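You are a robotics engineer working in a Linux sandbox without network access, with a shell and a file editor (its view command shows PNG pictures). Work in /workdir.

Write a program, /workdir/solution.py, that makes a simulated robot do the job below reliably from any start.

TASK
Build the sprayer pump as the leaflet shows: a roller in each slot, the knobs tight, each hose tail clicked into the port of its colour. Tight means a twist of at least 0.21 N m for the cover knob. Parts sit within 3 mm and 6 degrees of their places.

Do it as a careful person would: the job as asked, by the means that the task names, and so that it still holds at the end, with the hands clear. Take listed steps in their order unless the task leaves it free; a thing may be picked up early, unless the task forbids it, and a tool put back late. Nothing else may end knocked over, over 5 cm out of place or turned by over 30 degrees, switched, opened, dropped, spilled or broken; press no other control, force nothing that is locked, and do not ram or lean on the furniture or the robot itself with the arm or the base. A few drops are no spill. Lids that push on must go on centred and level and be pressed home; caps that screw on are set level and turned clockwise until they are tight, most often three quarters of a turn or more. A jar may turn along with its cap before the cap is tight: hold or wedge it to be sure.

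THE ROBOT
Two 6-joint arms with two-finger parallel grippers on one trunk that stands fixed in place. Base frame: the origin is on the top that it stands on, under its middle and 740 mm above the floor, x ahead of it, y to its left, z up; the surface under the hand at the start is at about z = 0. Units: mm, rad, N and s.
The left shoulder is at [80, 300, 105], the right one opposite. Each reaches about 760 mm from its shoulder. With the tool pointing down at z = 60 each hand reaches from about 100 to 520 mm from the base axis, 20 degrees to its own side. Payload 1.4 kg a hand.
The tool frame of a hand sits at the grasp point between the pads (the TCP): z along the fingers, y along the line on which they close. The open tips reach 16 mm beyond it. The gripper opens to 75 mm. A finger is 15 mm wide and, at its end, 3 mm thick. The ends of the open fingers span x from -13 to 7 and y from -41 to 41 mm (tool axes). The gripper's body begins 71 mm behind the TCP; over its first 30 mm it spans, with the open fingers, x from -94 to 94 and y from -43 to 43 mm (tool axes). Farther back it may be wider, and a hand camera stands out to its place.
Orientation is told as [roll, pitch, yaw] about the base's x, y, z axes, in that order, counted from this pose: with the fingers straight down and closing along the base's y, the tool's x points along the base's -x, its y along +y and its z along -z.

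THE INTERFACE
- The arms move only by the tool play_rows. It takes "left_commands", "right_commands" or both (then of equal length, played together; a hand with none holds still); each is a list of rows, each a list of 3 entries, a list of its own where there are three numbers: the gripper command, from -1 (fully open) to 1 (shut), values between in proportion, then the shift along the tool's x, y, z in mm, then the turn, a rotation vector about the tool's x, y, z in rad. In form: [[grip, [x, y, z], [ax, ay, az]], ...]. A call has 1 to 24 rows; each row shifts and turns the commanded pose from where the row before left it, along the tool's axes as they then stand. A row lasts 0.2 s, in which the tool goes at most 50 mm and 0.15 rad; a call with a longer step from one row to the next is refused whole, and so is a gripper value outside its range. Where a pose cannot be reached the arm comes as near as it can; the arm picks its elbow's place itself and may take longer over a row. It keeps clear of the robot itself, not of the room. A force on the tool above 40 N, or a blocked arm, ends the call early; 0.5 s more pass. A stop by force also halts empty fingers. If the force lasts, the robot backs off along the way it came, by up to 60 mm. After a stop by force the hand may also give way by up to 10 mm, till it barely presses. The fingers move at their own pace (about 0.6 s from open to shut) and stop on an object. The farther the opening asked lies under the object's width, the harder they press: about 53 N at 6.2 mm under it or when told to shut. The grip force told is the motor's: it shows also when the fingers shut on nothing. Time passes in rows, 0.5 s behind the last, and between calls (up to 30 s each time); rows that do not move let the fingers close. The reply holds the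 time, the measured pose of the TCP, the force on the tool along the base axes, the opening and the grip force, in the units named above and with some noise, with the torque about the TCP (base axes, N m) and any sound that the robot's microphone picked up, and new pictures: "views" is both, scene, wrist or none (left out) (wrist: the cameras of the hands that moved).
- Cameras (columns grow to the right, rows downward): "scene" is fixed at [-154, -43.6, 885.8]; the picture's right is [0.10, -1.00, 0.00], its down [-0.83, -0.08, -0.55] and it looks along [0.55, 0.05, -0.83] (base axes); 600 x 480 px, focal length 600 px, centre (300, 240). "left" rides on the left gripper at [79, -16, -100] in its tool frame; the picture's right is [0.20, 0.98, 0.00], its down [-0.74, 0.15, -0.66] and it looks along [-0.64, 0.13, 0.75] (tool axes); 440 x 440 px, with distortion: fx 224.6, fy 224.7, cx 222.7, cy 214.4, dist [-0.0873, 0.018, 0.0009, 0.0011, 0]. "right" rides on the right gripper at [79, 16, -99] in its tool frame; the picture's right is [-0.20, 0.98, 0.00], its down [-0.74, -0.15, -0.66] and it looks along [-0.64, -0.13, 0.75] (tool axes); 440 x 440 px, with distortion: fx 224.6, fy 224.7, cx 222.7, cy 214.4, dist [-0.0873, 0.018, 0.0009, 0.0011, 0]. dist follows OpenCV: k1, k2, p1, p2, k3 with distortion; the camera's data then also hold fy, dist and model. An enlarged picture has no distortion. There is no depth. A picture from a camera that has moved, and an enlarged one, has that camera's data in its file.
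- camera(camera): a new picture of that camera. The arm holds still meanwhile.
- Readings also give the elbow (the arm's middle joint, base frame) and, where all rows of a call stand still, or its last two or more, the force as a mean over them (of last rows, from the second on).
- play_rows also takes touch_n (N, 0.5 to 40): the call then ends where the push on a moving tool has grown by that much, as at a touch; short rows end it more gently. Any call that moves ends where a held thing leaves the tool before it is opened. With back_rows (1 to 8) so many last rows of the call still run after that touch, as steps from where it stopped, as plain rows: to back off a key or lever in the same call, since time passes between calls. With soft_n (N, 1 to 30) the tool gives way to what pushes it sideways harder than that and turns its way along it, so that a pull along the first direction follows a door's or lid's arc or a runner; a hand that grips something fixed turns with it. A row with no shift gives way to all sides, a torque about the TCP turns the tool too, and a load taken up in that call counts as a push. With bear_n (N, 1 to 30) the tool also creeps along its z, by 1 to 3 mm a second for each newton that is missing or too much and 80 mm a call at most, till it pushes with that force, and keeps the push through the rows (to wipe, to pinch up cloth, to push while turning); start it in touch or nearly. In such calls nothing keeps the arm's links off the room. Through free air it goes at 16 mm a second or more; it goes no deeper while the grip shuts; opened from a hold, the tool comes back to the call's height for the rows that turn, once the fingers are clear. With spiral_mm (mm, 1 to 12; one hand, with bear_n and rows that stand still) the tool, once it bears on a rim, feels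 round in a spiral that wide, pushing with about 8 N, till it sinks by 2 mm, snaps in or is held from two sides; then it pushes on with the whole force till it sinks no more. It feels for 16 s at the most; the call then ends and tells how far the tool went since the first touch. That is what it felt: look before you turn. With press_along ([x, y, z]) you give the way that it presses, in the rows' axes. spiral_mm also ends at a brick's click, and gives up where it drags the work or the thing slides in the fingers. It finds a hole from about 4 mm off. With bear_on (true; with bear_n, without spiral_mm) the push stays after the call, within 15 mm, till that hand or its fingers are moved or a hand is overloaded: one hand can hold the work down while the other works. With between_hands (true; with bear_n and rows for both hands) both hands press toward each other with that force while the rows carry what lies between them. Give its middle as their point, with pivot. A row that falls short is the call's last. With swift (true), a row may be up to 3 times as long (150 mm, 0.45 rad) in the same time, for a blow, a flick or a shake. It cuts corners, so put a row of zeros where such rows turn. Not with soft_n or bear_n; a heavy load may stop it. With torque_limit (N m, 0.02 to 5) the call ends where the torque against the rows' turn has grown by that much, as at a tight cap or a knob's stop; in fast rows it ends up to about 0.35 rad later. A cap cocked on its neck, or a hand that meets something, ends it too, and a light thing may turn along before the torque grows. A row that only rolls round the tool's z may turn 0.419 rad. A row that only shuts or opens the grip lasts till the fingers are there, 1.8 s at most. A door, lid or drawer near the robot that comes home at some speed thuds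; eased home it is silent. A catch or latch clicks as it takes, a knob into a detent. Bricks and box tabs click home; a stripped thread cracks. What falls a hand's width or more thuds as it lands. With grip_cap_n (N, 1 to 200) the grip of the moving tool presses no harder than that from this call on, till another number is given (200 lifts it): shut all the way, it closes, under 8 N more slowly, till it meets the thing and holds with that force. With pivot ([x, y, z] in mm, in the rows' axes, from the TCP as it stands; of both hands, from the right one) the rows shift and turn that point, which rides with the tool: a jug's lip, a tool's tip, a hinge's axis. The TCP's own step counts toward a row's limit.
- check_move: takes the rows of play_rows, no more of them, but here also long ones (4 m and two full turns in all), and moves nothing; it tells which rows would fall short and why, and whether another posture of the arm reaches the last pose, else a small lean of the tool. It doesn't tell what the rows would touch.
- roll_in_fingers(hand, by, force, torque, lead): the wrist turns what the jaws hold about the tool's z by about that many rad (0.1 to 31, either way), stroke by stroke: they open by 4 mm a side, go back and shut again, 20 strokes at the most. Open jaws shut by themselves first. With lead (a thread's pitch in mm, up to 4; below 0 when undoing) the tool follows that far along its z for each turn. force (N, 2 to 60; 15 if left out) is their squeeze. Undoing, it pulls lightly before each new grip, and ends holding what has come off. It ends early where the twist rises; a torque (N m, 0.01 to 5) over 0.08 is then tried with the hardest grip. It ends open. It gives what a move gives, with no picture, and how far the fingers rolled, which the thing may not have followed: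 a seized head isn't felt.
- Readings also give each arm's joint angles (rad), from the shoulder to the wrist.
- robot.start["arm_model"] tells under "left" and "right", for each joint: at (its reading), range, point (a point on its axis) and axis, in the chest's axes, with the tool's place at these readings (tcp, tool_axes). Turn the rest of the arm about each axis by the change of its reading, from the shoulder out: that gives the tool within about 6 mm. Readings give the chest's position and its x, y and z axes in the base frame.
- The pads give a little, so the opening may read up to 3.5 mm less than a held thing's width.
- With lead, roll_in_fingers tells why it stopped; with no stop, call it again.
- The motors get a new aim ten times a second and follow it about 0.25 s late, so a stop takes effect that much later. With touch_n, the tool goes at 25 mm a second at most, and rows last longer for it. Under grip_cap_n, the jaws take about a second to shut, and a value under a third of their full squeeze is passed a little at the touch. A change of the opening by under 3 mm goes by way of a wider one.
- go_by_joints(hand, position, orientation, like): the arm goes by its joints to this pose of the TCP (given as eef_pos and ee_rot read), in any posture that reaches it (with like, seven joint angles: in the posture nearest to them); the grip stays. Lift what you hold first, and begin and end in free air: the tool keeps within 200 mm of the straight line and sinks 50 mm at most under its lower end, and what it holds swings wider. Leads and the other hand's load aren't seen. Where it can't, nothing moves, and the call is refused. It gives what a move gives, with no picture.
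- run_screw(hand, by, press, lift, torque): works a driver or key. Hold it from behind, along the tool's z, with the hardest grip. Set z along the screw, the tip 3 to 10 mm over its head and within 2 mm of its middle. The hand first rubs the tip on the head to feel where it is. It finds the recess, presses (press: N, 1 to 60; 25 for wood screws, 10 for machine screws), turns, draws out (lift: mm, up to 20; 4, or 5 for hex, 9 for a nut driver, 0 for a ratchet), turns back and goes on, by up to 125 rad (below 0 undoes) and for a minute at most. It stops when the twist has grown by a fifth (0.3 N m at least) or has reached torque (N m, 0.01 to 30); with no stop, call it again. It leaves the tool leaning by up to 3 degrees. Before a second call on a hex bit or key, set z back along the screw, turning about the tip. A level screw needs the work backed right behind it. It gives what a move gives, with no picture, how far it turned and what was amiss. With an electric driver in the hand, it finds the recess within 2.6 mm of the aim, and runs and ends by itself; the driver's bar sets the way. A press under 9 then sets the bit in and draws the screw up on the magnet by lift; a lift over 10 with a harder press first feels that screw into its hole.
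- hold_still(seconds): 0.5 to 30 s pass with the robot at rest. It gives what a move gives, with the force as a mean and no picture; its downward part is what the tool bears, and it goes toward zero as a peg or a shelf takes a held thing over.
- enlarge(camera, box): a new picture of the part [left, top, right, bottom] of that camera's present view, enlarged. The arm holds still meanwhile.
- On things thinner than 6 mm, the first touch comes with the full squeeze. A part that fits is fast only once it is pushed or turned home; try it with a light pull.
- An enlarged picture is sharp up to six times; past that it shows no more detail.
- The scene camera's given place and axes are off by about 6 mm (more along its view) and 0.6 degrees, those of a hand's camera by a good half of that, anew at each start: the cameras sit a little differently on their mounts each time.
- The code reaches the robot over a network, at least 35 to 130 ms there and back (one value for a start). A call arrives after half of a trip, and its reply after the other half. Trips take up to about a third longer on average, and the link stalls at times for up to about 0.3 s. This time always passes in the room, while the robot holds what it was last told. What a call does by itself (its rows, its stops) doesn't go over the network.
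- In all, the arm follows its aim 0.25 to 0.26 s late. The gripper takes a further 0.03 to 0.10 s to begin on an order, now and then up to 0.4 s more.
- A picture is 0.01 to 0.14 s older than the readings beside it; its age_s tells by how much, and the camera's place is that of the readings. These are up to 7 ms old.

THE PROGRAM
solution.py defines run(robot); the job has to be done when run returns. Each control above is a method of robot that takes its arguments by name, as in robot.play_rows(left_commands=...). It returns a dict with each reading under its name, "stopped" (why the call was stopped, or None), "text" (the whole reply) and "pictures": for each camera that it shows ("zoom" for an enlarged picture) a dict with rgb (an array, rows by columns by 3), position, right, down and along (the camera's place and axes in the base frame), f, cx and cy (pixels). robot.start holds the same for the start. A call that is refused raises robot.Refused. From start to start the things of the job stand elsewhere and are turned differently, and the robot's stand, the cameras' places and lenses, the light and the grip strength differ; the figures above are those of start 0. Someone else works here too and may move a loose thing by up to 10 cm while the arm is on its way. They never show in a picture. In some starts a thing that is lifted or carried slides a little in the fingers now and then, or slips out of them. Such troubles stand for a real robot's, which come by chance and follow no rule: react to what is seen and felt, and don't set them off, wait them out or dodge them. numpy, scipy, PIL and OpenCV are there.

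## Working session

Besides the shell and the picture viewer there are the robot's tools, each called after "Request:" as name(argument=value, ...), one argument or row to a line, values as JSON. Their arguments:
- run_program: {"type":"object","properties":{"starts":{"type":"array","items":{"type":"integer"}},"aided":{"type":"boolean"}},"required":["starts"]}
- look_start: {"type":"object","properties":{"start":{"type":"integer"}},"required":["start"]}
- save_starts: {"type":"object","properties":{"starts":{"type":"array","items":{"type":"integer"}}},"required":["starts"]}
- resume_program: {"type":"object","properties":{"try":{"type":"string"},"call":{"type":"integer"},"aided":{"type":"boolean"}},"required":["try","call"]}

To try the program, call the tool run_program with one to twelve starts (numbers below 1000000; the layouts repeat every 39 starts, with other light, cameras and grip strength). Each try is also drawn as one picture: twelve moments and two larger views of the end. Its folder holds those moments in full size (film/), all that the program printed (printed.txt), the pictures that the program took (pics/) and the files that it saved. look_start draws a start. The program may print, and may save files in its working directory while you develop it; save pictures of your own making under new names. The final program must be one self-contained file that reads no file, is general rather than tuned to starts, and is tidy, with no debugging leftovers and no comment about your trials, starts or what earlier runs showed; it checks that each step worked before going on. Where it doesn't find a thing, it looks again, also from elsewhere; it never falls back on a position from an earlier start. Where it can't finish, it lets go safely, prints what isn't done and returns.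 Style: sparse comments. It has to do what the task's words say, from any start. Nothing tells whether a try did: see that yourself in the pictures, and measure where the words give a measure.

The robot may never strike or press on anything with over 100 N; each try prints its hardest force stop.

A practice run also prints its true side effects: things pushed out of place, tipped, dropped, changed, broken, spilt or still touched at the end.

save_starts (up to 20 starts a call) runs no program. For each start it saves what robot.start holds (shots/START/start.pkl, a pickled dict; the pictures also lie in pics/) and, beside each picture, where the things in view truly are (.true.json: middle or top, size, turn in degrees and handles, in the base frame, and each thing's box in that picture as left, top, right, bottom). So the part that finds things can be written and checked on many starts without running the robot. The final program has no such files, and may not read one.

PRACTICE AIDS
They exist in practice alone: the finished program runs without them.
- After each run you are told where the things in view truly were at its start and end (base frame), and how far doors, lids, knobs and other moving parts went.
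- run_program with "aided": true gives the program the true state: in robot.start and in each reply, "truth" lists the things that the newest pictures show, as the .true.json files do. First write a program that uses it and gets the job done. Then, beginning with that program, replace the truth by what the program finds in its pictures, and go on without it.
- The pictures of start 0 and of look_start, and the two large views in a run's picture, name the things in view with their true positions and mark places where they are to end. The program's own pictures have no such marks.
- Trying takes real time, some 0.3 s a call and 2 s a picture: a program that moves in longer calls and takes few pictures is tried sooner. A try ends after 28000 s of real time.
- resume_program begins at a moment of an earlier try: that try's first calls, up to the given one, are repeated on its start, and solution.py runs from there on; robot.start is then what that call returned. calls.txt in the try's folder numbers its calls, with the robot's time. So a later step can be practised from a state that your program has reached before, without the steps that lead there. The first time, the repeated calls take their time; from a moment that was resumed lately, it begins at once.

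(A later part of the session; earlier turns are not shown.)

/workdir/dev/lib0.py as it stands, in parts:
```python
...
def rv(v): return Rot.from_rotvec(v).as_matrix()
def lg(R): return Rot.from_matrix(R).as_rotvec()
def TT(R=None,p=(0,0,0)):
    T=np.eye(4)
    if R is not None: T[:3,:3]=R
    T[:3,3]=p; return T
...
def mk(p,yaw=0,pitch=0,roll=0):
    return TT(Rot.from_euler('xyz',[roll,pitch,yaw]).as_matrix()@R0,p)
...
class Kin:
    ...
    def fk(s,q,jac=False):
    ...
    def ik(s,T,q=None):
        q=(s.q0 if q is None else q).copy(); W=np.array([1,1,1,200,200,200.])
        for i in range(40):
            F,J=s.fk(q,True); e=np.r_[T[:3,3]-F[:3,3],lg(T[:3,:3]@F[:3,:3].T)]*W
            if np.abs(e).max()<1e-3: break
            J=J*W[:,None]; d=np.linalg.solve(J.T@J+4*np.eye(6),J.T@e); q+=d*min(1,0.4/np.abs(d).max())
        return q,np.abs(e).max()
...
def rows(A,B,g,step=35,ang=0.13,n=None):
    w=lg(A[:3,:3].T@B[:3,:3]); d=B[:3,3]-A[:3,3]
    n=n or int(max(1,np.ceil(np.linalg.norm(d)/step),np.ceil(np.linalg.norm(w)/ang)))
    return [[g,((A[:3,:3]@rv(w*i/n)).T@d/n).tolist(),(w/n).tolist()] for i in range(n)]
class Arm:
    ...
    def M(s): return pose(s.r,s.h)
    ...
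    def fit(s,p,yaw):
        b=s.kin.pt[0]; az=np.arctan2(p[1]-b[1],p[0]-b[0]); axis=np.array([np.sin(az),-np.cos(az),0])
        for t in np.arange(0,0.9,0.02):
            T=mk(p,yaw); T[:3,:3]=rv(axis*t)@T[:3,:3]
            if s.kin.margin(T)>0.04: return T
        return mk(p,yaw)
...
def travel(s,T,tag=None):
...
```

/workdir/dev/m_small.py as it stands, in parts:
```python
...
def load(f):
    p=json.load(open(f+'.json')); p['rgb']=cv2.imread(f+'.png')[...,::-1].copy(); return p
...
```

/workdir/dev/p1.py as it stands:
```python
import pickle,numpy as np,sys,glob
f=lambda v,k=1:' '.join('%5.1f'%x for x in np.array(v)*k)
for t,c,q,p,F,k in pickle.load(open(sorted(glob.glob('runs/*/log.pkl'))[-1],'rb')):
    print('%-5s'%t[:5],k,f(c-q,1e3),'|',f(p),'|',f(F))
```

```bash
cd /workdir; cat > dev/p2.py <<'E'
import sys; sys.path.insert(0,'/workdir/dev')
from lib0 import *
f=lambda v,k=1:' '.join('%5.1f'%x for x in np.array(v)*k)
st=pickle.load(open('shots/1/start.pkl','rb')); K=Kin(st,'left'); q0=K.ik(mk([362,48,135],-0.7,-0.26))[0]; F0,J=K.fk(q0,True); Rz=rv([0,0,0.7]); print(q0)
print(np.round(np.vstack([Rz@J[:3],Rz@J[3:]]),2))
for t,c,q,F,T,k in pickle.load(open('runs/008_start1/log.pkl','rb')):
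    d=J@(q-c); F=np.array(F); tau=J.T@np.r_[F,np.array(T)*1000]/1000
    print('%-5s'%t[:4],'cmd',f(Rz@(J@c)[:3]),'| err',f(Rz@d[:3]),'|',f(Rz@d[3:],1e3),'|',f(Rz@F),'| tau',' '.join('%5.2f'%x for x in tau))
E
python3 dev/p2.py
```

```text
[ 0.69513385  0.40342228  1.28516726  1.19288017  1.5695319  -0.0046415 ]
[[ 1.8900e+00  3.0100e+01 -2.1275e+02 -2.4351e+02 -8.1000e-01  3.0000e-02]
 [-3.9326e+02  1.5000e-01 -1.0300e+00 -1.1800e+00  1.6630e+02 -4.3990e+01]
 [ 0.0000e+00 -3.7327e+02 -2.6966e+02 -1.9290e+01  4.0000e-02  1.0000e-02]
 [ 0.0000e+00 -0.0000e+00 -0.0000e+00 -0.0000e+00  9.7000e-01 -2.6000e-01]
 [ 0.0000e+00  1.0000e+00  1.0000e+00  1.0000e+00  0.0000e+00 -0.0000e+00]
 [-1.0000e+00  0.0000e+00 -0.0000e+00 -0.0000e+00  2.6000e-01  9.7000e-01]]
tri   cmd  -1.0  -0.1  -1.0 | err  -1.3  -2.4   3.2 |  -8.6   1.0  -8.4 |   0.5  -0.5   3.0 | tau  0.24 -0.99 -0.79 -0.06 -0.15  0.01
tri   cmd  -2.0  -0.2  -2.0 | err  -0.7  -2.5   2.3 |  -5.6  -2.0 -12.8 |  -3.7   0.4   0.0 | tau -0.05 -0.07  0.83  0.95 -0.02 -0.11
tri   cmd  -3.0  -0.2  -3.1 | err   0.3  -1.3   1.7 |  -7.5  -2.0  -9.4 |  -5.2  -1.3  -0.8 | tau  0.57  0.16  1.33  1.29 -0.29  0.01
tri   cmd  -4.0  -0.3  -4.1 | err  -0.7  -1.7   0.5 |  -7.5  -0.1 -14.5 |  -2.1  -1.0   0.2 | tau  0.49 -0.11  0.43  0.55 -0.26 -0.02
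tri   cmd  -5.0  -0.4  -5.1 | err   0.5  -1.0   0.7 |  -7.6  -4.0  -8.7 |  -5.9   0.3  -1.3 | tau -0.04  0.30  1.59  1.44 -0.06 -0.07
tri   cmd  -6.0  -0.5  -6.1 | err   1.8  -1.3   0.4 |  -8.5  -7.0 -14.1 |  -8.9   0.3  -4.1 | tau -0.09  1.22  2.96  2.21 -0.03 -0.05
tri   cmd  -7.0  -0.5  -7.2 | err   1.7  -1.2   1.2 |  -5.0  -6.9  -9.2 |  -6.2   0.2  -2.5 | tau -0.04  0.67  1.93  1.49 -0.04 -0.06
tri   cmd  -8.0  -0.6  -8.2 | err  -0.6  -1.0  -1.0 |  -7.2  -0.8  -8.8 |   7.3  -0.4   2.0 | tau  0.23 -0.53 -2.09 -1.81 -0.12 -0.03
tri   cmd  -7.0  -0.5  -7.2 | err  -1.0  -1.1  -1.2 |  -5.4   3.2  -3.2 |  -3.9   0.5  -3.1 | tau -0.16  0.98  1.59  0.94  0.05 -0.08
tri   cmd  -6.0  -0.5  -6.1 | err  -1.4  -1.2  -1.5 |  -3.4   6.2  -1.5 |  -3.9  -0.0  -3.7 | tau  0.05  1.24  1.81  1.00 -0.10 -0.03
tri   cmd  -5.0  -0.4  -5.1 | err   0.0  -0.4   0.2 |  -3.2   3.2   2.6 |  -3.3  -0.1  -3.2 | tau  0.01  1.06  1.52  0.82 -0.07  0.06
tri   cmd  -4.0  -0.3  -4.1 | err  -0.1  -0.2   0.2 |   0.7   4.2   6.8 |  -3.2   0.3  -3.3 | tau -0.18  1.14  1.59  0.86  0.03  0.05
tri   cmd  -3.0  -0.2  -3.1 | err  -1.1   0.4  -0.5 |   0.7  10.1   6.9 |   2.5  -0.3   0.2 | tau  0.08  0.05 -0.52 -0.55 -0.01  0.04
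tri   cmd  -2.0  -0.2  -2.0 | err  -1.8  -0.2  -1.4 |   2.6  14.1   8.5 |  -2.2   0.3  -3.0 | tau -0.15  1.09  1.31  0.62  0.05  0.03
tri   cmd  -1.0  -0.1  -1.0 | err  -2.2   0.3  -1.6 |   4.6  15.1  10.2 |   4.9  -1.3   0.7 | tau  0.44 -0.02 -1.13 -1.10 -0.22  0.13
tri   cmd   0.0   0.0   0.0 | err  -2.7   0.7  -1.5 |   7.7  16.0   4.1 |  -1.7  -0.4  -4.0 | tau  0.11  1.53  1.52  0.57  0.01  0.03
tri   cmd   1.0   0.1   1.0 | err  -2.4   1.0  -1.2 |   6.7  16.0   6.9 |   3.4  -0.6   0.5 | tau  0.17  0.01 -0.77 -0.75 -0.05  0.11
tri   cmd   2.0   0.2   2.0 | err  -1.8   0.9  -1.7 |   8.5  14.0  10.6 |   7.8   0.0   3.0 | tau -0.05 -0.75 -2.34 -1.83  0.06  0.03
tri   cmd   3.0   0.2   3.1 | err  -2.4   0.6  -2.2 |   7.5  16.0  11.4 |   5.0   0.3  -0.3 | tau -0.13  0.35 -0.89 -1.12  0.11  0.00
tri   cmd   4.0   0.3   4.1 | err  -3.0   1.1  -2.9 |  10.2  19.0   8.3 |   0.5  -0.5  -2.7 | tau  0.14  1.11  0.71  0.02 -0.05  0.07
tri   cmd   5.0   0.4   5.1 | err  -2.2   1.5  -2.4 |   4.2  17.2   9.9 |  -0.6  -1.2  -2.2 | tau  0.37  0.88  0.80  0.27 -0.10  0.11
tri   cmd   6.0   0.5   6.1 | err  -2.0   0.8  -2.8 |   5.9  15.2  11.5 |   7.0   0.5   3.4 | tau -0.27 -0.99 -2.34 -1.70  0.15  0.03
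tri   cmd   7.0   0.5   7.2 | err  -2.8   0.8  -2.9 |   9.4  18.2   6.7 |  -0.2  -0.1  -3.2 | tau -0.03  1.26  0.96  0.17  0.05  0.07
tri   cmd   8.0   0.6   8.2 | err  -2.0   1.0  -2.4 |   9.1  12.3  10.8 |   8.1  -0.4   2.7 | tau  0.10 -0.69 -2.37 -1.94 -0.03  0.08
tri   cmd   7.0   0.5   7.2 | err  -0.2   0.7  -1.4 |   7.1   1.3   5.2 |   6.3   0.1   2.9 | tau -0.05 -0.85 -2.09 -1.56  0.07 -0.00
tri   cmd   6.0   0.5   6.1 | err   1.8   1.2   0.6 |   5.2  -7.7   3.6 |  -7.3  -0.5  -4.3 | tau  0.17  1.30  2.62  1.77 -0.03  0.03
tri   cmd   5.0   0.4   5.1 | err   2.0   1.4   1.0 |   3.4  -9.7  -0.1 |   2.7   0.3   2.7 | tau -0.15 -0.97 -1.35 -0.76  0.10 -0.01
tri   cmd   4.0   0.3   4.1 | err   0.5   0.4  -0.8 |   2.8  -5.8  -5.5 |   1.6   0.4  -0.3 | tau -0.12  0.11 -0.31 -0.44  0.07 -0.07
tri   cmd   3.0   0.2   3.1 | err   1.9   1.4   0.7 |   1.0 -11.8  -7.1 |  -0.6  -0.5   0.7 | tau  0.25 -0.35 -0.13  0.07 -0.06 -0.04
tri   cmd   2.0   0.2   2.0 | err   1.8   0.9   0.7 |   0.3  -8.9 -10.5 |  -1.9   0.7  -1.5 | tau -0.21  0.43  0.73  0.41  0.09 -0.08
tri   cmd   1.0   0.1   1.0 | err   1.6  -0.4   0.9 |  -3.1  -5.9  -6.6 |  -1.7   1.4  -0.6 | tau -0.49  0.10  0.46  0.36  0.21 -0.13
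tri   cmd   0.0   0.0   0.0 | err   1.4  -0.1   0.7 |  -4.9  -6.9  -8.3 |   4.2   0.6   1.9 | tau -0.17 -0.66 -1.47 -1.12  0.09 -0.10
tri   cmd  -1.0  -0.1  -1.0 | err   1.8  -0.9   1.2 |  -4.8  -8.0 -11.4 |  -8.6   1.0  -4.0 | tau -0.29  1.17  2.85  2.12  0.09 -0.13
tri   cmd  -2.0  -0.2  -2.0 | err   1.3  -0.2   0.8 |  -5.6  -9.0 -12.8 |   3.6   0.3   2.6 | tau -0.05 -0.89 -1.51 -0.97 -0.00 -0.07
tri   cmd  -3.0  -0.2  -3.1 | err   2.4  -0.9   1.3 |  -5.6 -11.0  -8.9 |  -2.4   0.2  -0.2 | tau  0.00 -0.08  0.49  0.51 -0.06 -0.08
tri   cmd  -4.0  -0.3  -4.1 | err   3.0  -0.5   1.4 |  -5.5 -14.0 -10.0 |  -7.4   0.1  -2.9 | tau -0.02  0.77  2.28  1.78 -0.05 -0.04
tri   cmd  -5.0  -0.4  -5.1 | err   2.4  -0.4   1.4 |  -4.6  -7.0 -12.9 |  -8.9   0.2  -4.2 | tau -0.02  1.25  2.98  2.21 -0.00 -0.07
tri   cmd  -6.0  -0.5  -6.1 | err   2.1  -1.3   1.6 |  -4.8  -9.9  -9.0 |   1.4   1.9   2.8 | tau -0.71 -1.05 -1.10 -0.44  0.24 -0.11
tri   cmd  -7.0  -0.5  -7.2 | err   1.5  -1.2   0.4 |  -4.9  -8.9 -11.2 |   4.0   0.7   1.0 | tau -0.21 -0.24 -1.11 -0.98  0.00 -0.07
tri   cmd  -8.0  -0.6  -8.2 | err   1.3  -1.1   1.4 |  -4.0  -9.8 -12.0 |  -3.8   0.9  -1.6 | tau -0.27  0.41  1.16  0.87  0.09 -0.12
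hold  cmd  -8.0  -0.6  -8.2 | err   1.1  -1.1   1.3 |  -4.1  -7.8 -12.0 |  -1.5   1.1   0.7 | tau -0.36 -0.32  0.13  0.35  0.13 -0.10
hold  cmd  -8.0  -0.6  -8.2 | err   1.1  -1.2   1.2 |  -4.1  -7.8 -12.0 |  -2.4   0.5   0.1 | tau -0.10 -0.18  0.41  0.50  0.05 -0.12
hold  cmd  -8.0  -0.6  -8.2 | err   1.1  -1.2   1.1 |  -4.1  -7.8 -12.0 |  -1.0   0.2   0.7 | tau -0.08 -0.38 -0.07  0.13 -0.04  0.00
jump  cmd   9.8   0.6   6.9 | err  -5.7  -1.2  -0.1 |  -2.4  21.9  -9.2 |   0.3  -0.2  -2.7 | tau  0.14  1.10  0.76  0.07 -0.11 -0.04
jump  cmd  -6.4   4.0  -3.4 | err   1.8  -0.5   4.2 |  -3.7 -17.0   9.1 |  -5.0  -0.8  -1.4 | tau  0.25  0.28  1.34  1.14 -0.16  0.10
jump  cmd   2.8   0.7   3.7 | err  -3.5   0.7  -0.7 |  -2.0  22.2 -15.8 |   1.4   0.0  -3.0 | tau  0.04  1.23  0.58 -0.22 -0.02 -0.05
jump  cmd   8.4   2.8   5.1 | err  -3.2   0.4   0.6 |   4.7  11.0  -7.9 |  -5.7   0.2  -2.4 | tau -0.07  0.80  1.93  1.50  0.06 -0.04
jump  cmd -10.3   0.4  -3.3 | err   2.4   1.6   2.0 |   5.9 -14.3  -4.6 |   6.0   0.6   1.8 | tau -0.18 -0.56 -1.83 -1.57  0.14 -0.09
jump  cmd  -1.0  -0.6   3.9 | err  -2.6   1.3   1.1 |   6.3   7.9  12.1 |  -7.8   0.6  -3.5 | tau -0.32  1.07  2.61  1.97  0.19  0.02
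jump  cmd  -0.3   1.5  -7.7 | err  -2.7   0.7   2.3 |   6.1   6.7   4.0 |  -0.1  -1.0   1.8 | tau  0.31 -0.58 -0.37  0.08 -0.09  0.11
jump  cmd  -5.1  -3.9   2.2 | err   1.4   3.4  -0.7 |  17.5  -6.2  -8.7 |   1.8   0.3  -1.7 | tau -0.10  0.56 -0.05 -0.54  0.14 -0.07
jump  cmd   2.2   8.6  -5.7 | err  -3.0  -2.6   3.3 | -15.2   6.6   9.1 |  -0.2  -0.4   3.1 | tau  0.12 -1.07 -0.71  0.07 -0.12  0.07
jump  cmd  -4.3   0.2   4.0 | err   1.9   2.4  -2.0 |  10.2  -7.7  10.5 |   2.6  -0.4  -0.4 | tau  0.14  0.15 -0.52 -0.70  0.05  0.03
dith  cmd   1.2  -1.9   6.6 | err   0.3   0.8  -0.0 |   1.8  -1.6  -1.7 |   3.3   0.6   1.2 | tau -0.21 -0.37 -1.05 -0.85  0.13 -0.05
dith  cmd   7.0   2.2  -3.4 | err  -0.9  -0.4  -1.6 |  -3.3   5.4  -2.3 |   4.3   0.1   2.1 | tau -0.05 -0.56 -1.40 -1.01  0.03  0.00
dith  cmd   1.5  -0.1  -5.0 | err   0.2   0.3  -0.5 |   2.8   3.0   0.7 |   6.1  -0.4   2.3 | tau  0.17 -0.64 -1.88 -1.49 -0.05  0.00
dith  cmd  -1.6  -4.3  -1.6 | err   0.0   0.5   0.6 |   3.1   0.6  -1.8 |   2.3  -0.2   2.4 | tau  0.06 -0.82 -1.12 -0.59  0.01  0.02
dith  cmd  -7.4  -4.0  -4.8 | err  -0.1   0.6  -1.0 |   4.1   4.4   1.6 |   5.8   0.1   2.5 | tau -0.06 -0.71 -1.86 -1.41  0.07 -0.01
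dith  cmd  -1.8  -0.2  -1.7 | err   2.9  -0.5   1.4 |  -3.4  -8.7  -2.1 |  -8.4   0.1  -4.9 | tau -0.03  1.51  3.06  2.09 -0.02 -0.01
dith  cmd  -6.8   3.5  -8.8 | err  -1.0   0.7  -1.6 |   3.7   6.7   1.8 |   8.8  -1.4   3.3 | tau  0.56 -0.92 -2.70 -2.14 -0.24  0.06
dith  cmd   1.3  -4.5  -2.9 | err  -1.2   0.5  -2.5 |   4.9   7.9  -0.2 |  -2.1   0.6  -2.9 | tau -0.25  1.11  1.31  0.65  0.15 -0.03
```

```bash
cd /workdir; cat > solution.py <<'E'
import sys; sys.path.insert(0,'/workdir/dev')
from lib0 import *
def run(robot):
    np.set_printoptions(suppress=True,precision=2,linewidth=200)
    L=Arm(robot,'left'); K=L.kin; out=[]
    L.travel(L.fit([400,200,160],-0.3))
    L.travel(mk([362,48,150],-0.7,-0.26),'L')
    q0=K.ik(L.C)[0]; Rz=rv([0,0,.7])
    def rec(tag):
        out.append((tag,K.ik(L.C,q0)[0],L.q,np.r_[Rz@(L.M[:3,3]-L.C[:3,3]),Rz@lg(L.M[:3,:3]@L.C[:3,:3].T)*1e3],L.r['left_force'],L.r['clock']))
    def go(d,tag,n=1,z=0,**kw):
        B=TT(None,d)@L.C; R=rows(L.C,B,-1,n=n)+[[-1,[0,0,0],[0,0,0]]]*z; L.C=B
        L.r=robot.play_rows(left_commands=R,**kw); rec(tag)
    go([0,0,-10],'down')
    for i in range(8): go([0,0,-.01],'tiny')
    for i in range(8): go([0,0,-.5],'half')
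    for i in range(8): go([0,0,-2],'two',n=4)
    go([0,0,40],'up',n=2); go([0,0,-10],'down')
    for i in range(8): go([0,0,-2],'twoz',n=1,z=3)
    go([0,0,20],'up',n=2); go([0,0,-10],'down')
    for i in range(6): go([0,0,-3],'slow',n=15)
    pickle.dump(out,open('log.pkl','wb'))
E
```

```text
(no output)
```

Request:
run_program(
  starts=[1],
  aided=true,
)

```text
start 1: the program ran to its end; ended at 66 s after 45 calls; force stops 0; side effects: none; picture: runs/010_start1/film.png
truly, at the start (base frame, mm): rotor middle [537.0, 134.0, 60.0], turned -135.0 degrees; roller middle [527.0, 258.0, 30.0], turned -135.0 degrees; roller middle [491.0, 223.0, 30.0], turned -135.0 degrees; roller middle [456.0, 187.0, 30.0], turned -135.0 degrees; roller middle [490.0, 295.0, 30.0], turned -135.0 degrees; roller middle [455.0, 260.0, 30.0], turned -135.0 degrees; roller middle [419.0, 224.0, 30.0], turned -135.0 degrees; pump cover middle [261.0, -140.0, 39.0], turned -135.0 degrees; bearing middle [329.0, 166.0, 24.0], turned -135.0 degrees; cover knob middle [202.0, -4.0, 26.0], turned -135.0 degrees; cover knob middle [158.0, -47.0, 26.0], turned -135.0 degrees; cover knob middle [114.0, -91.0, 26.0], turned -135.0 degrees; green hose tail middle [279.0, 117.0, 43.0], turned -135.0 degrees; lid middle [315.0, -428.0, 173.0], turned -135.0 degrees; spray can middle [315.0, -428.0, 89.0], turned -135.0 degrees; ear defenders middle [159.0, -499.0, 41.0], turned -155.0 degrees
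truly, at the end (base frame, mm): rotor middle [537.0, 134.0, 60.0], turned -135.0 degrees; roller middle [527.0, 258.0, 30.0], turned -135.0 degrees; roller middle [491.0, 223.0, 30.0], turned -135.0 degrees; roller middle [456.0, 187.0, 30.0], turned -135.0 degrees; roller middle [490.0, 295.0, 30.0], turned -135.0 degrees; roller middle [455.0, 260.0, 30.0], turned -135.0 degrees; roller middle [419.0, 224.0, 30.0], turned -135.0 degrees; pump cover middle [261.0, -140.0, 39.0], turned -135.0 degrees; bearing middle [329.0, 166.0, 24.0], turned -135.0 degrees; cover knob middle [202.0, -4.0, 26.0], turned -135.0 degrees; cover knob middle [158.0, -47.0, 26.0], turned -135.0 degrees; cover knob middle [114.0, -91.0, 26.0], turned -135.0 degrees; green hose tail middle [279.0, 117.0, 43.0], turned -135.0 degrees; pump body middle [370.0, 40.0, 49.0], turned -135.0 degrees; sprayer pump board middle [357.0, 53.0, 15.0], turned -135.0 degrees; lid middle [315.0, -428.0, 173.0], turned -135.0 degrees
L t 3.7 p [357.1  48.1 151.4] err [-4.9  0.1  1.4] [ 0.22  0.86 -0.39] F [-6.0, 5.9, -4.1] [0.0, 0.12, -0.08] w 74.7 0.1  []
```

```bash
cd /workdir; python3 dev/p1.py
```

```text
down  4.6  -4.9  -5.7  18.0 -29.9   5.5  -1.6 |  -3.2  -3.0   2.3  -4.8  18.0  -6.2 |   3.0  -3.1   3.0
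tiny  5.4  -4.9  -5.7  15.1 -20.0   5.5  -1.6 |  -2.0  -2.7   1.4  -4.8  12.0  -4.3 |   3.9  -3.1   3.2
tiny  6.3  -4.9  -5.7  13.1 -20.0   5.5  -1.6 |  -2.0  -2.7   1.3  -4.8  12.0  -4.3 |   3.7  -2.9   3.3
tiny  7.1  -4.9  -5.7  13.2 -20.0   5.5  -1.6 |  -2.0  -2.7   1.3  -4.8  12.0  -4.3 |   2.9  -3.2   1.7
tiny  7.9  -4.9  -5.7  13.2 -20.1   5.5  -1.6 |  -2.0  -2.7   1.3  -4.8  12.0  -4.3 |   3.5  -1.9   3.4
tiny  8.8  -4.9  -5.7  13.3 -20.1   5.5  -1.6 |  -2.0  -2.7   1.3  -4.8  12.0  -4.3 |   2.6  -3.7   2.2
tiny  9.6  -4.9  -5.7  13.3 -20.2   5.5  -1.6 |  -2.1  -2.7   1.4  -4.8  12.0  -4.3 |   2.5  -2.1   1.7
tiny  10.4  -4.9  -5.7  13.4 -20.2   5.5  -1.6 |  -2.1  -2.7   1.3  -4.8  12.0  -4.3 |   3.0  -1.6   1.4
tiny  11.3  -4.9  -5.7  13.4 -20.3   5.5  -1.6 |  -2.1  -2.7   1.3  -4.8  12.0  -4.3 |   2.7  -2.9   2.0
half  12.1  -4.9  -6.0  15.9 -20.4   5.5  -1.6 |  -1.9  -3.0   1.7  -4.8  12.0  -4.3 |   4.3  -2.9   2.6
half  12.9  -2.9  -6.3  13.3 -19.5   5.5  -1.6 |  -1.7  -2.1   1.0  -4.8  12.0  -2.3 |   3.8  -4.1   2.8
half  13.7  -0.9  -6.6  13.7 -19.6   5.5  -1.6 |  -1.7  -1.4   1.3  -4.8  12.0  -1.3 |   3.7  -3.1   2.9
half  14.6  -0.9  -6.9  16.2 -21.8   5.5  -1.6 |  -1.8  -1.5   1.7  -4.8  12.0  -1.3 |   2.8  -2.8   2.7
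half  15.4  -2.9  -7.2  15.6 -19.9   5.5  -1.6 |  -1.6  -1.9   1.0  -4.8  12.0  -3.3 |   3.5  -3.2   2.6
half  16.3  -0.9  -7.5  11.0 -17.0   5.5  -1.6 |  -1.8  -1.4   0.3  -4.8  14.0  -1.3 |   4.6  -4.0   3.8
half  17.1  -0.9  -5.8   6.4 -17.1   5.5  -1.6 |  -2.7  -1.5  -1.0  -4.8  18.0  -1.2 |   5.6  -5.6   3.0
half  17.9  -0.9  -6.1   8.8 -16.2   5.5  -1.6 |  -2.1  -1.2  -0.6  -4.8  16.0  -1.2 |   4.1  -4.5   3.1
two   19.4  -0.9  -7.1   5.3 -10.7   5.5  -1.6 |  -1.2  -1.5  -1.4  -4.8  12.0  -1.3 |   5.1  -3.6   2.9
two   20.8  -0.9  -8.1   6.7 -14.1   5.5  -1.6 |  -1.7  -1.6  -1.3  -4.8  14.0  -3.3 |   6.3  -4.4   2.6
two   22.2  -0.9  -9.0  11.9 -15.4   5.5  -1.6 |  -0.7  -1.3  -0.1  -4.8  12.0  -1.3 |   3.4  -2.8   2.5
two   23.7  -0.9  -9.9  11.0 -14.7   5.5  -1.6 |  -1.1  -1.0  -1.0  -4.8  14.0  -1.3 |   4.7  -4.5   2.5
two   25.1  -0.9 -10.6  15.1 -18.0   5.5  -1.6 |  -0.7  -1.1  -0.3  -4.8  14.0  -1.3 |   4.3  -5.1   3.2
two   26.5  -0.9 -11.3  18.0 -15.2   5.5  -1.6 |  -0.2  -1.1   0.2  -4.8  11.0  -1.3 |   2.8  -2.1   3.3
two   28.0  -0.9 -11.9  18.8 -18.4   3.5  -1.6 |  -0.6  -1.2   0.1  -4.8  14.0  -1.3 |   4.4  -3.1   3.1
two   29.4  -0.9 -12.5  16.5 -16.6   3.5  -1.6 |   0.1  -1.5  -0.2  -4.8  12.0  -1.3 |   2.8  -2.6   2.7
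up    30.4   0.1  -5.6   9.3  18.8   5.5  -1.6 |   6.7  -0.6   0.9  -4.8 -24.0   0.7 |  -5.0   4.2  -3.9
down  31.2   0.1  -8.3   2.7 -14.9   5.5  -1.6 |  -2.9  -0.4  -2.5  -4.9  21.0   0.8 |   5.2  -6.1   2.5
twoz  32.7   0.1  -9.0   5.1  -8.7   5.5  -1.6 |  -0.6  -0.9  -2.3  -4.8  12.0  -1.3 |   6.1  -5.4   3.1
twoz  34.1  -0.9 -10.5   8.4  -8.4   5.5  -1.6 |  -0.4  -1.0  -2.0  -4.8  12.0  -1.3 |   6.7  -5.3   3.8
twoz  35.5   0.1 -10.0   5.6  -8.1   5.5  -1.6 |  -0.6  -0.4  -2.2  -4.9  12.0   0.7 |   5.8  -5.1   3.3
twoz  37.0   0.1 -11.4  10.6 -11.7   5.5  -1.6 |  -0.1  -0.9  -1.3  -4.8  12.0  -1.3 |   6.3  -4.8   3.0
twoz  38.4  -0.9 -10.7  10.4 -11.3   5.5  -1.6 |  -0.0  -1.2  -1.5  -4.8  12.0  -1.3 |   5.8  -4.7   3.1
twoz  39.8  -0.9 -11.9  16.2 -14.8   3.5  -1.6 |  -0.0  -1.2  -0.7  -4.8  12.0  -1.3 |   5.5  -4.0   3.3
twoz  41.3   0.1 -11.1  11.8 -13.2   5.5  -1.6 |  -0.3  -0.5  -1.3  -4.9  12.0   0.7 |   5.5  -4.5   2.5
twoz  42.7  -0.9 -12.1  11.3 -10.7   3.5  -1.6 |  -0.0  -0.9  -2.0  -4.8  12.0  -1.3 |   6.7  -5.4   3.4
up    43.7  -0.9  -4.7   6.4  16.8   3.5  -1.6 |   5.0  -1.0   0.1  -4.8 -16.0  -1.3 |  -6.6   5.6  -4.1
down  44.5  -2.9 -10.0   7.6 -17.1   3.5  -1.6 |  -2.1  -1.6  -2.0  -4.8  19.0  -3.2 |   7.9  -5.9   2.3
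slow  48.2   0.1  -8.1   1.5  -7.0   3.5  -1.6 |  -1.3  -0.7  -2.3  -4.8  12.0  -1.3 |   5.2  -3.9   2.3
slow  51.8  -0.9  -4.9   0.2  -7.8   3.5  -1.6 |  -1.4  -1.2  -1.8  -4.8  12.0  -3.3 |   1.8  -2.0   0.2
slow  55.5  -2.9  -1.6  -7.4  -3.5   3.5  -1.6 |  -2.6  -2.0  -2.5  -4.8  12.0  -3.3 |   7.1  -5.9   3.5
slow  59.1  -0.9   3.9 -14.3  -0.1   3.5  -1.6 |  -3.7  -1.5  -2.6  -4.8  12.0  -3.3 |   4.0  -3.9   2.8
slow  62.7  -0.9   2.5 -16.5   1.4   3.5  -1.6 |  -3.6  -1.0  -2.8  -4.8  12.0  -1.3 |   7.1  -5.2   2.8
slow  66.3  -0.9   6.4 -19.9   1.0   3.5  -1.6 |  -4.7  -1.6  -2.7  -4.8  12.0  -3.3 |   6.3  -5.2   3.7
```

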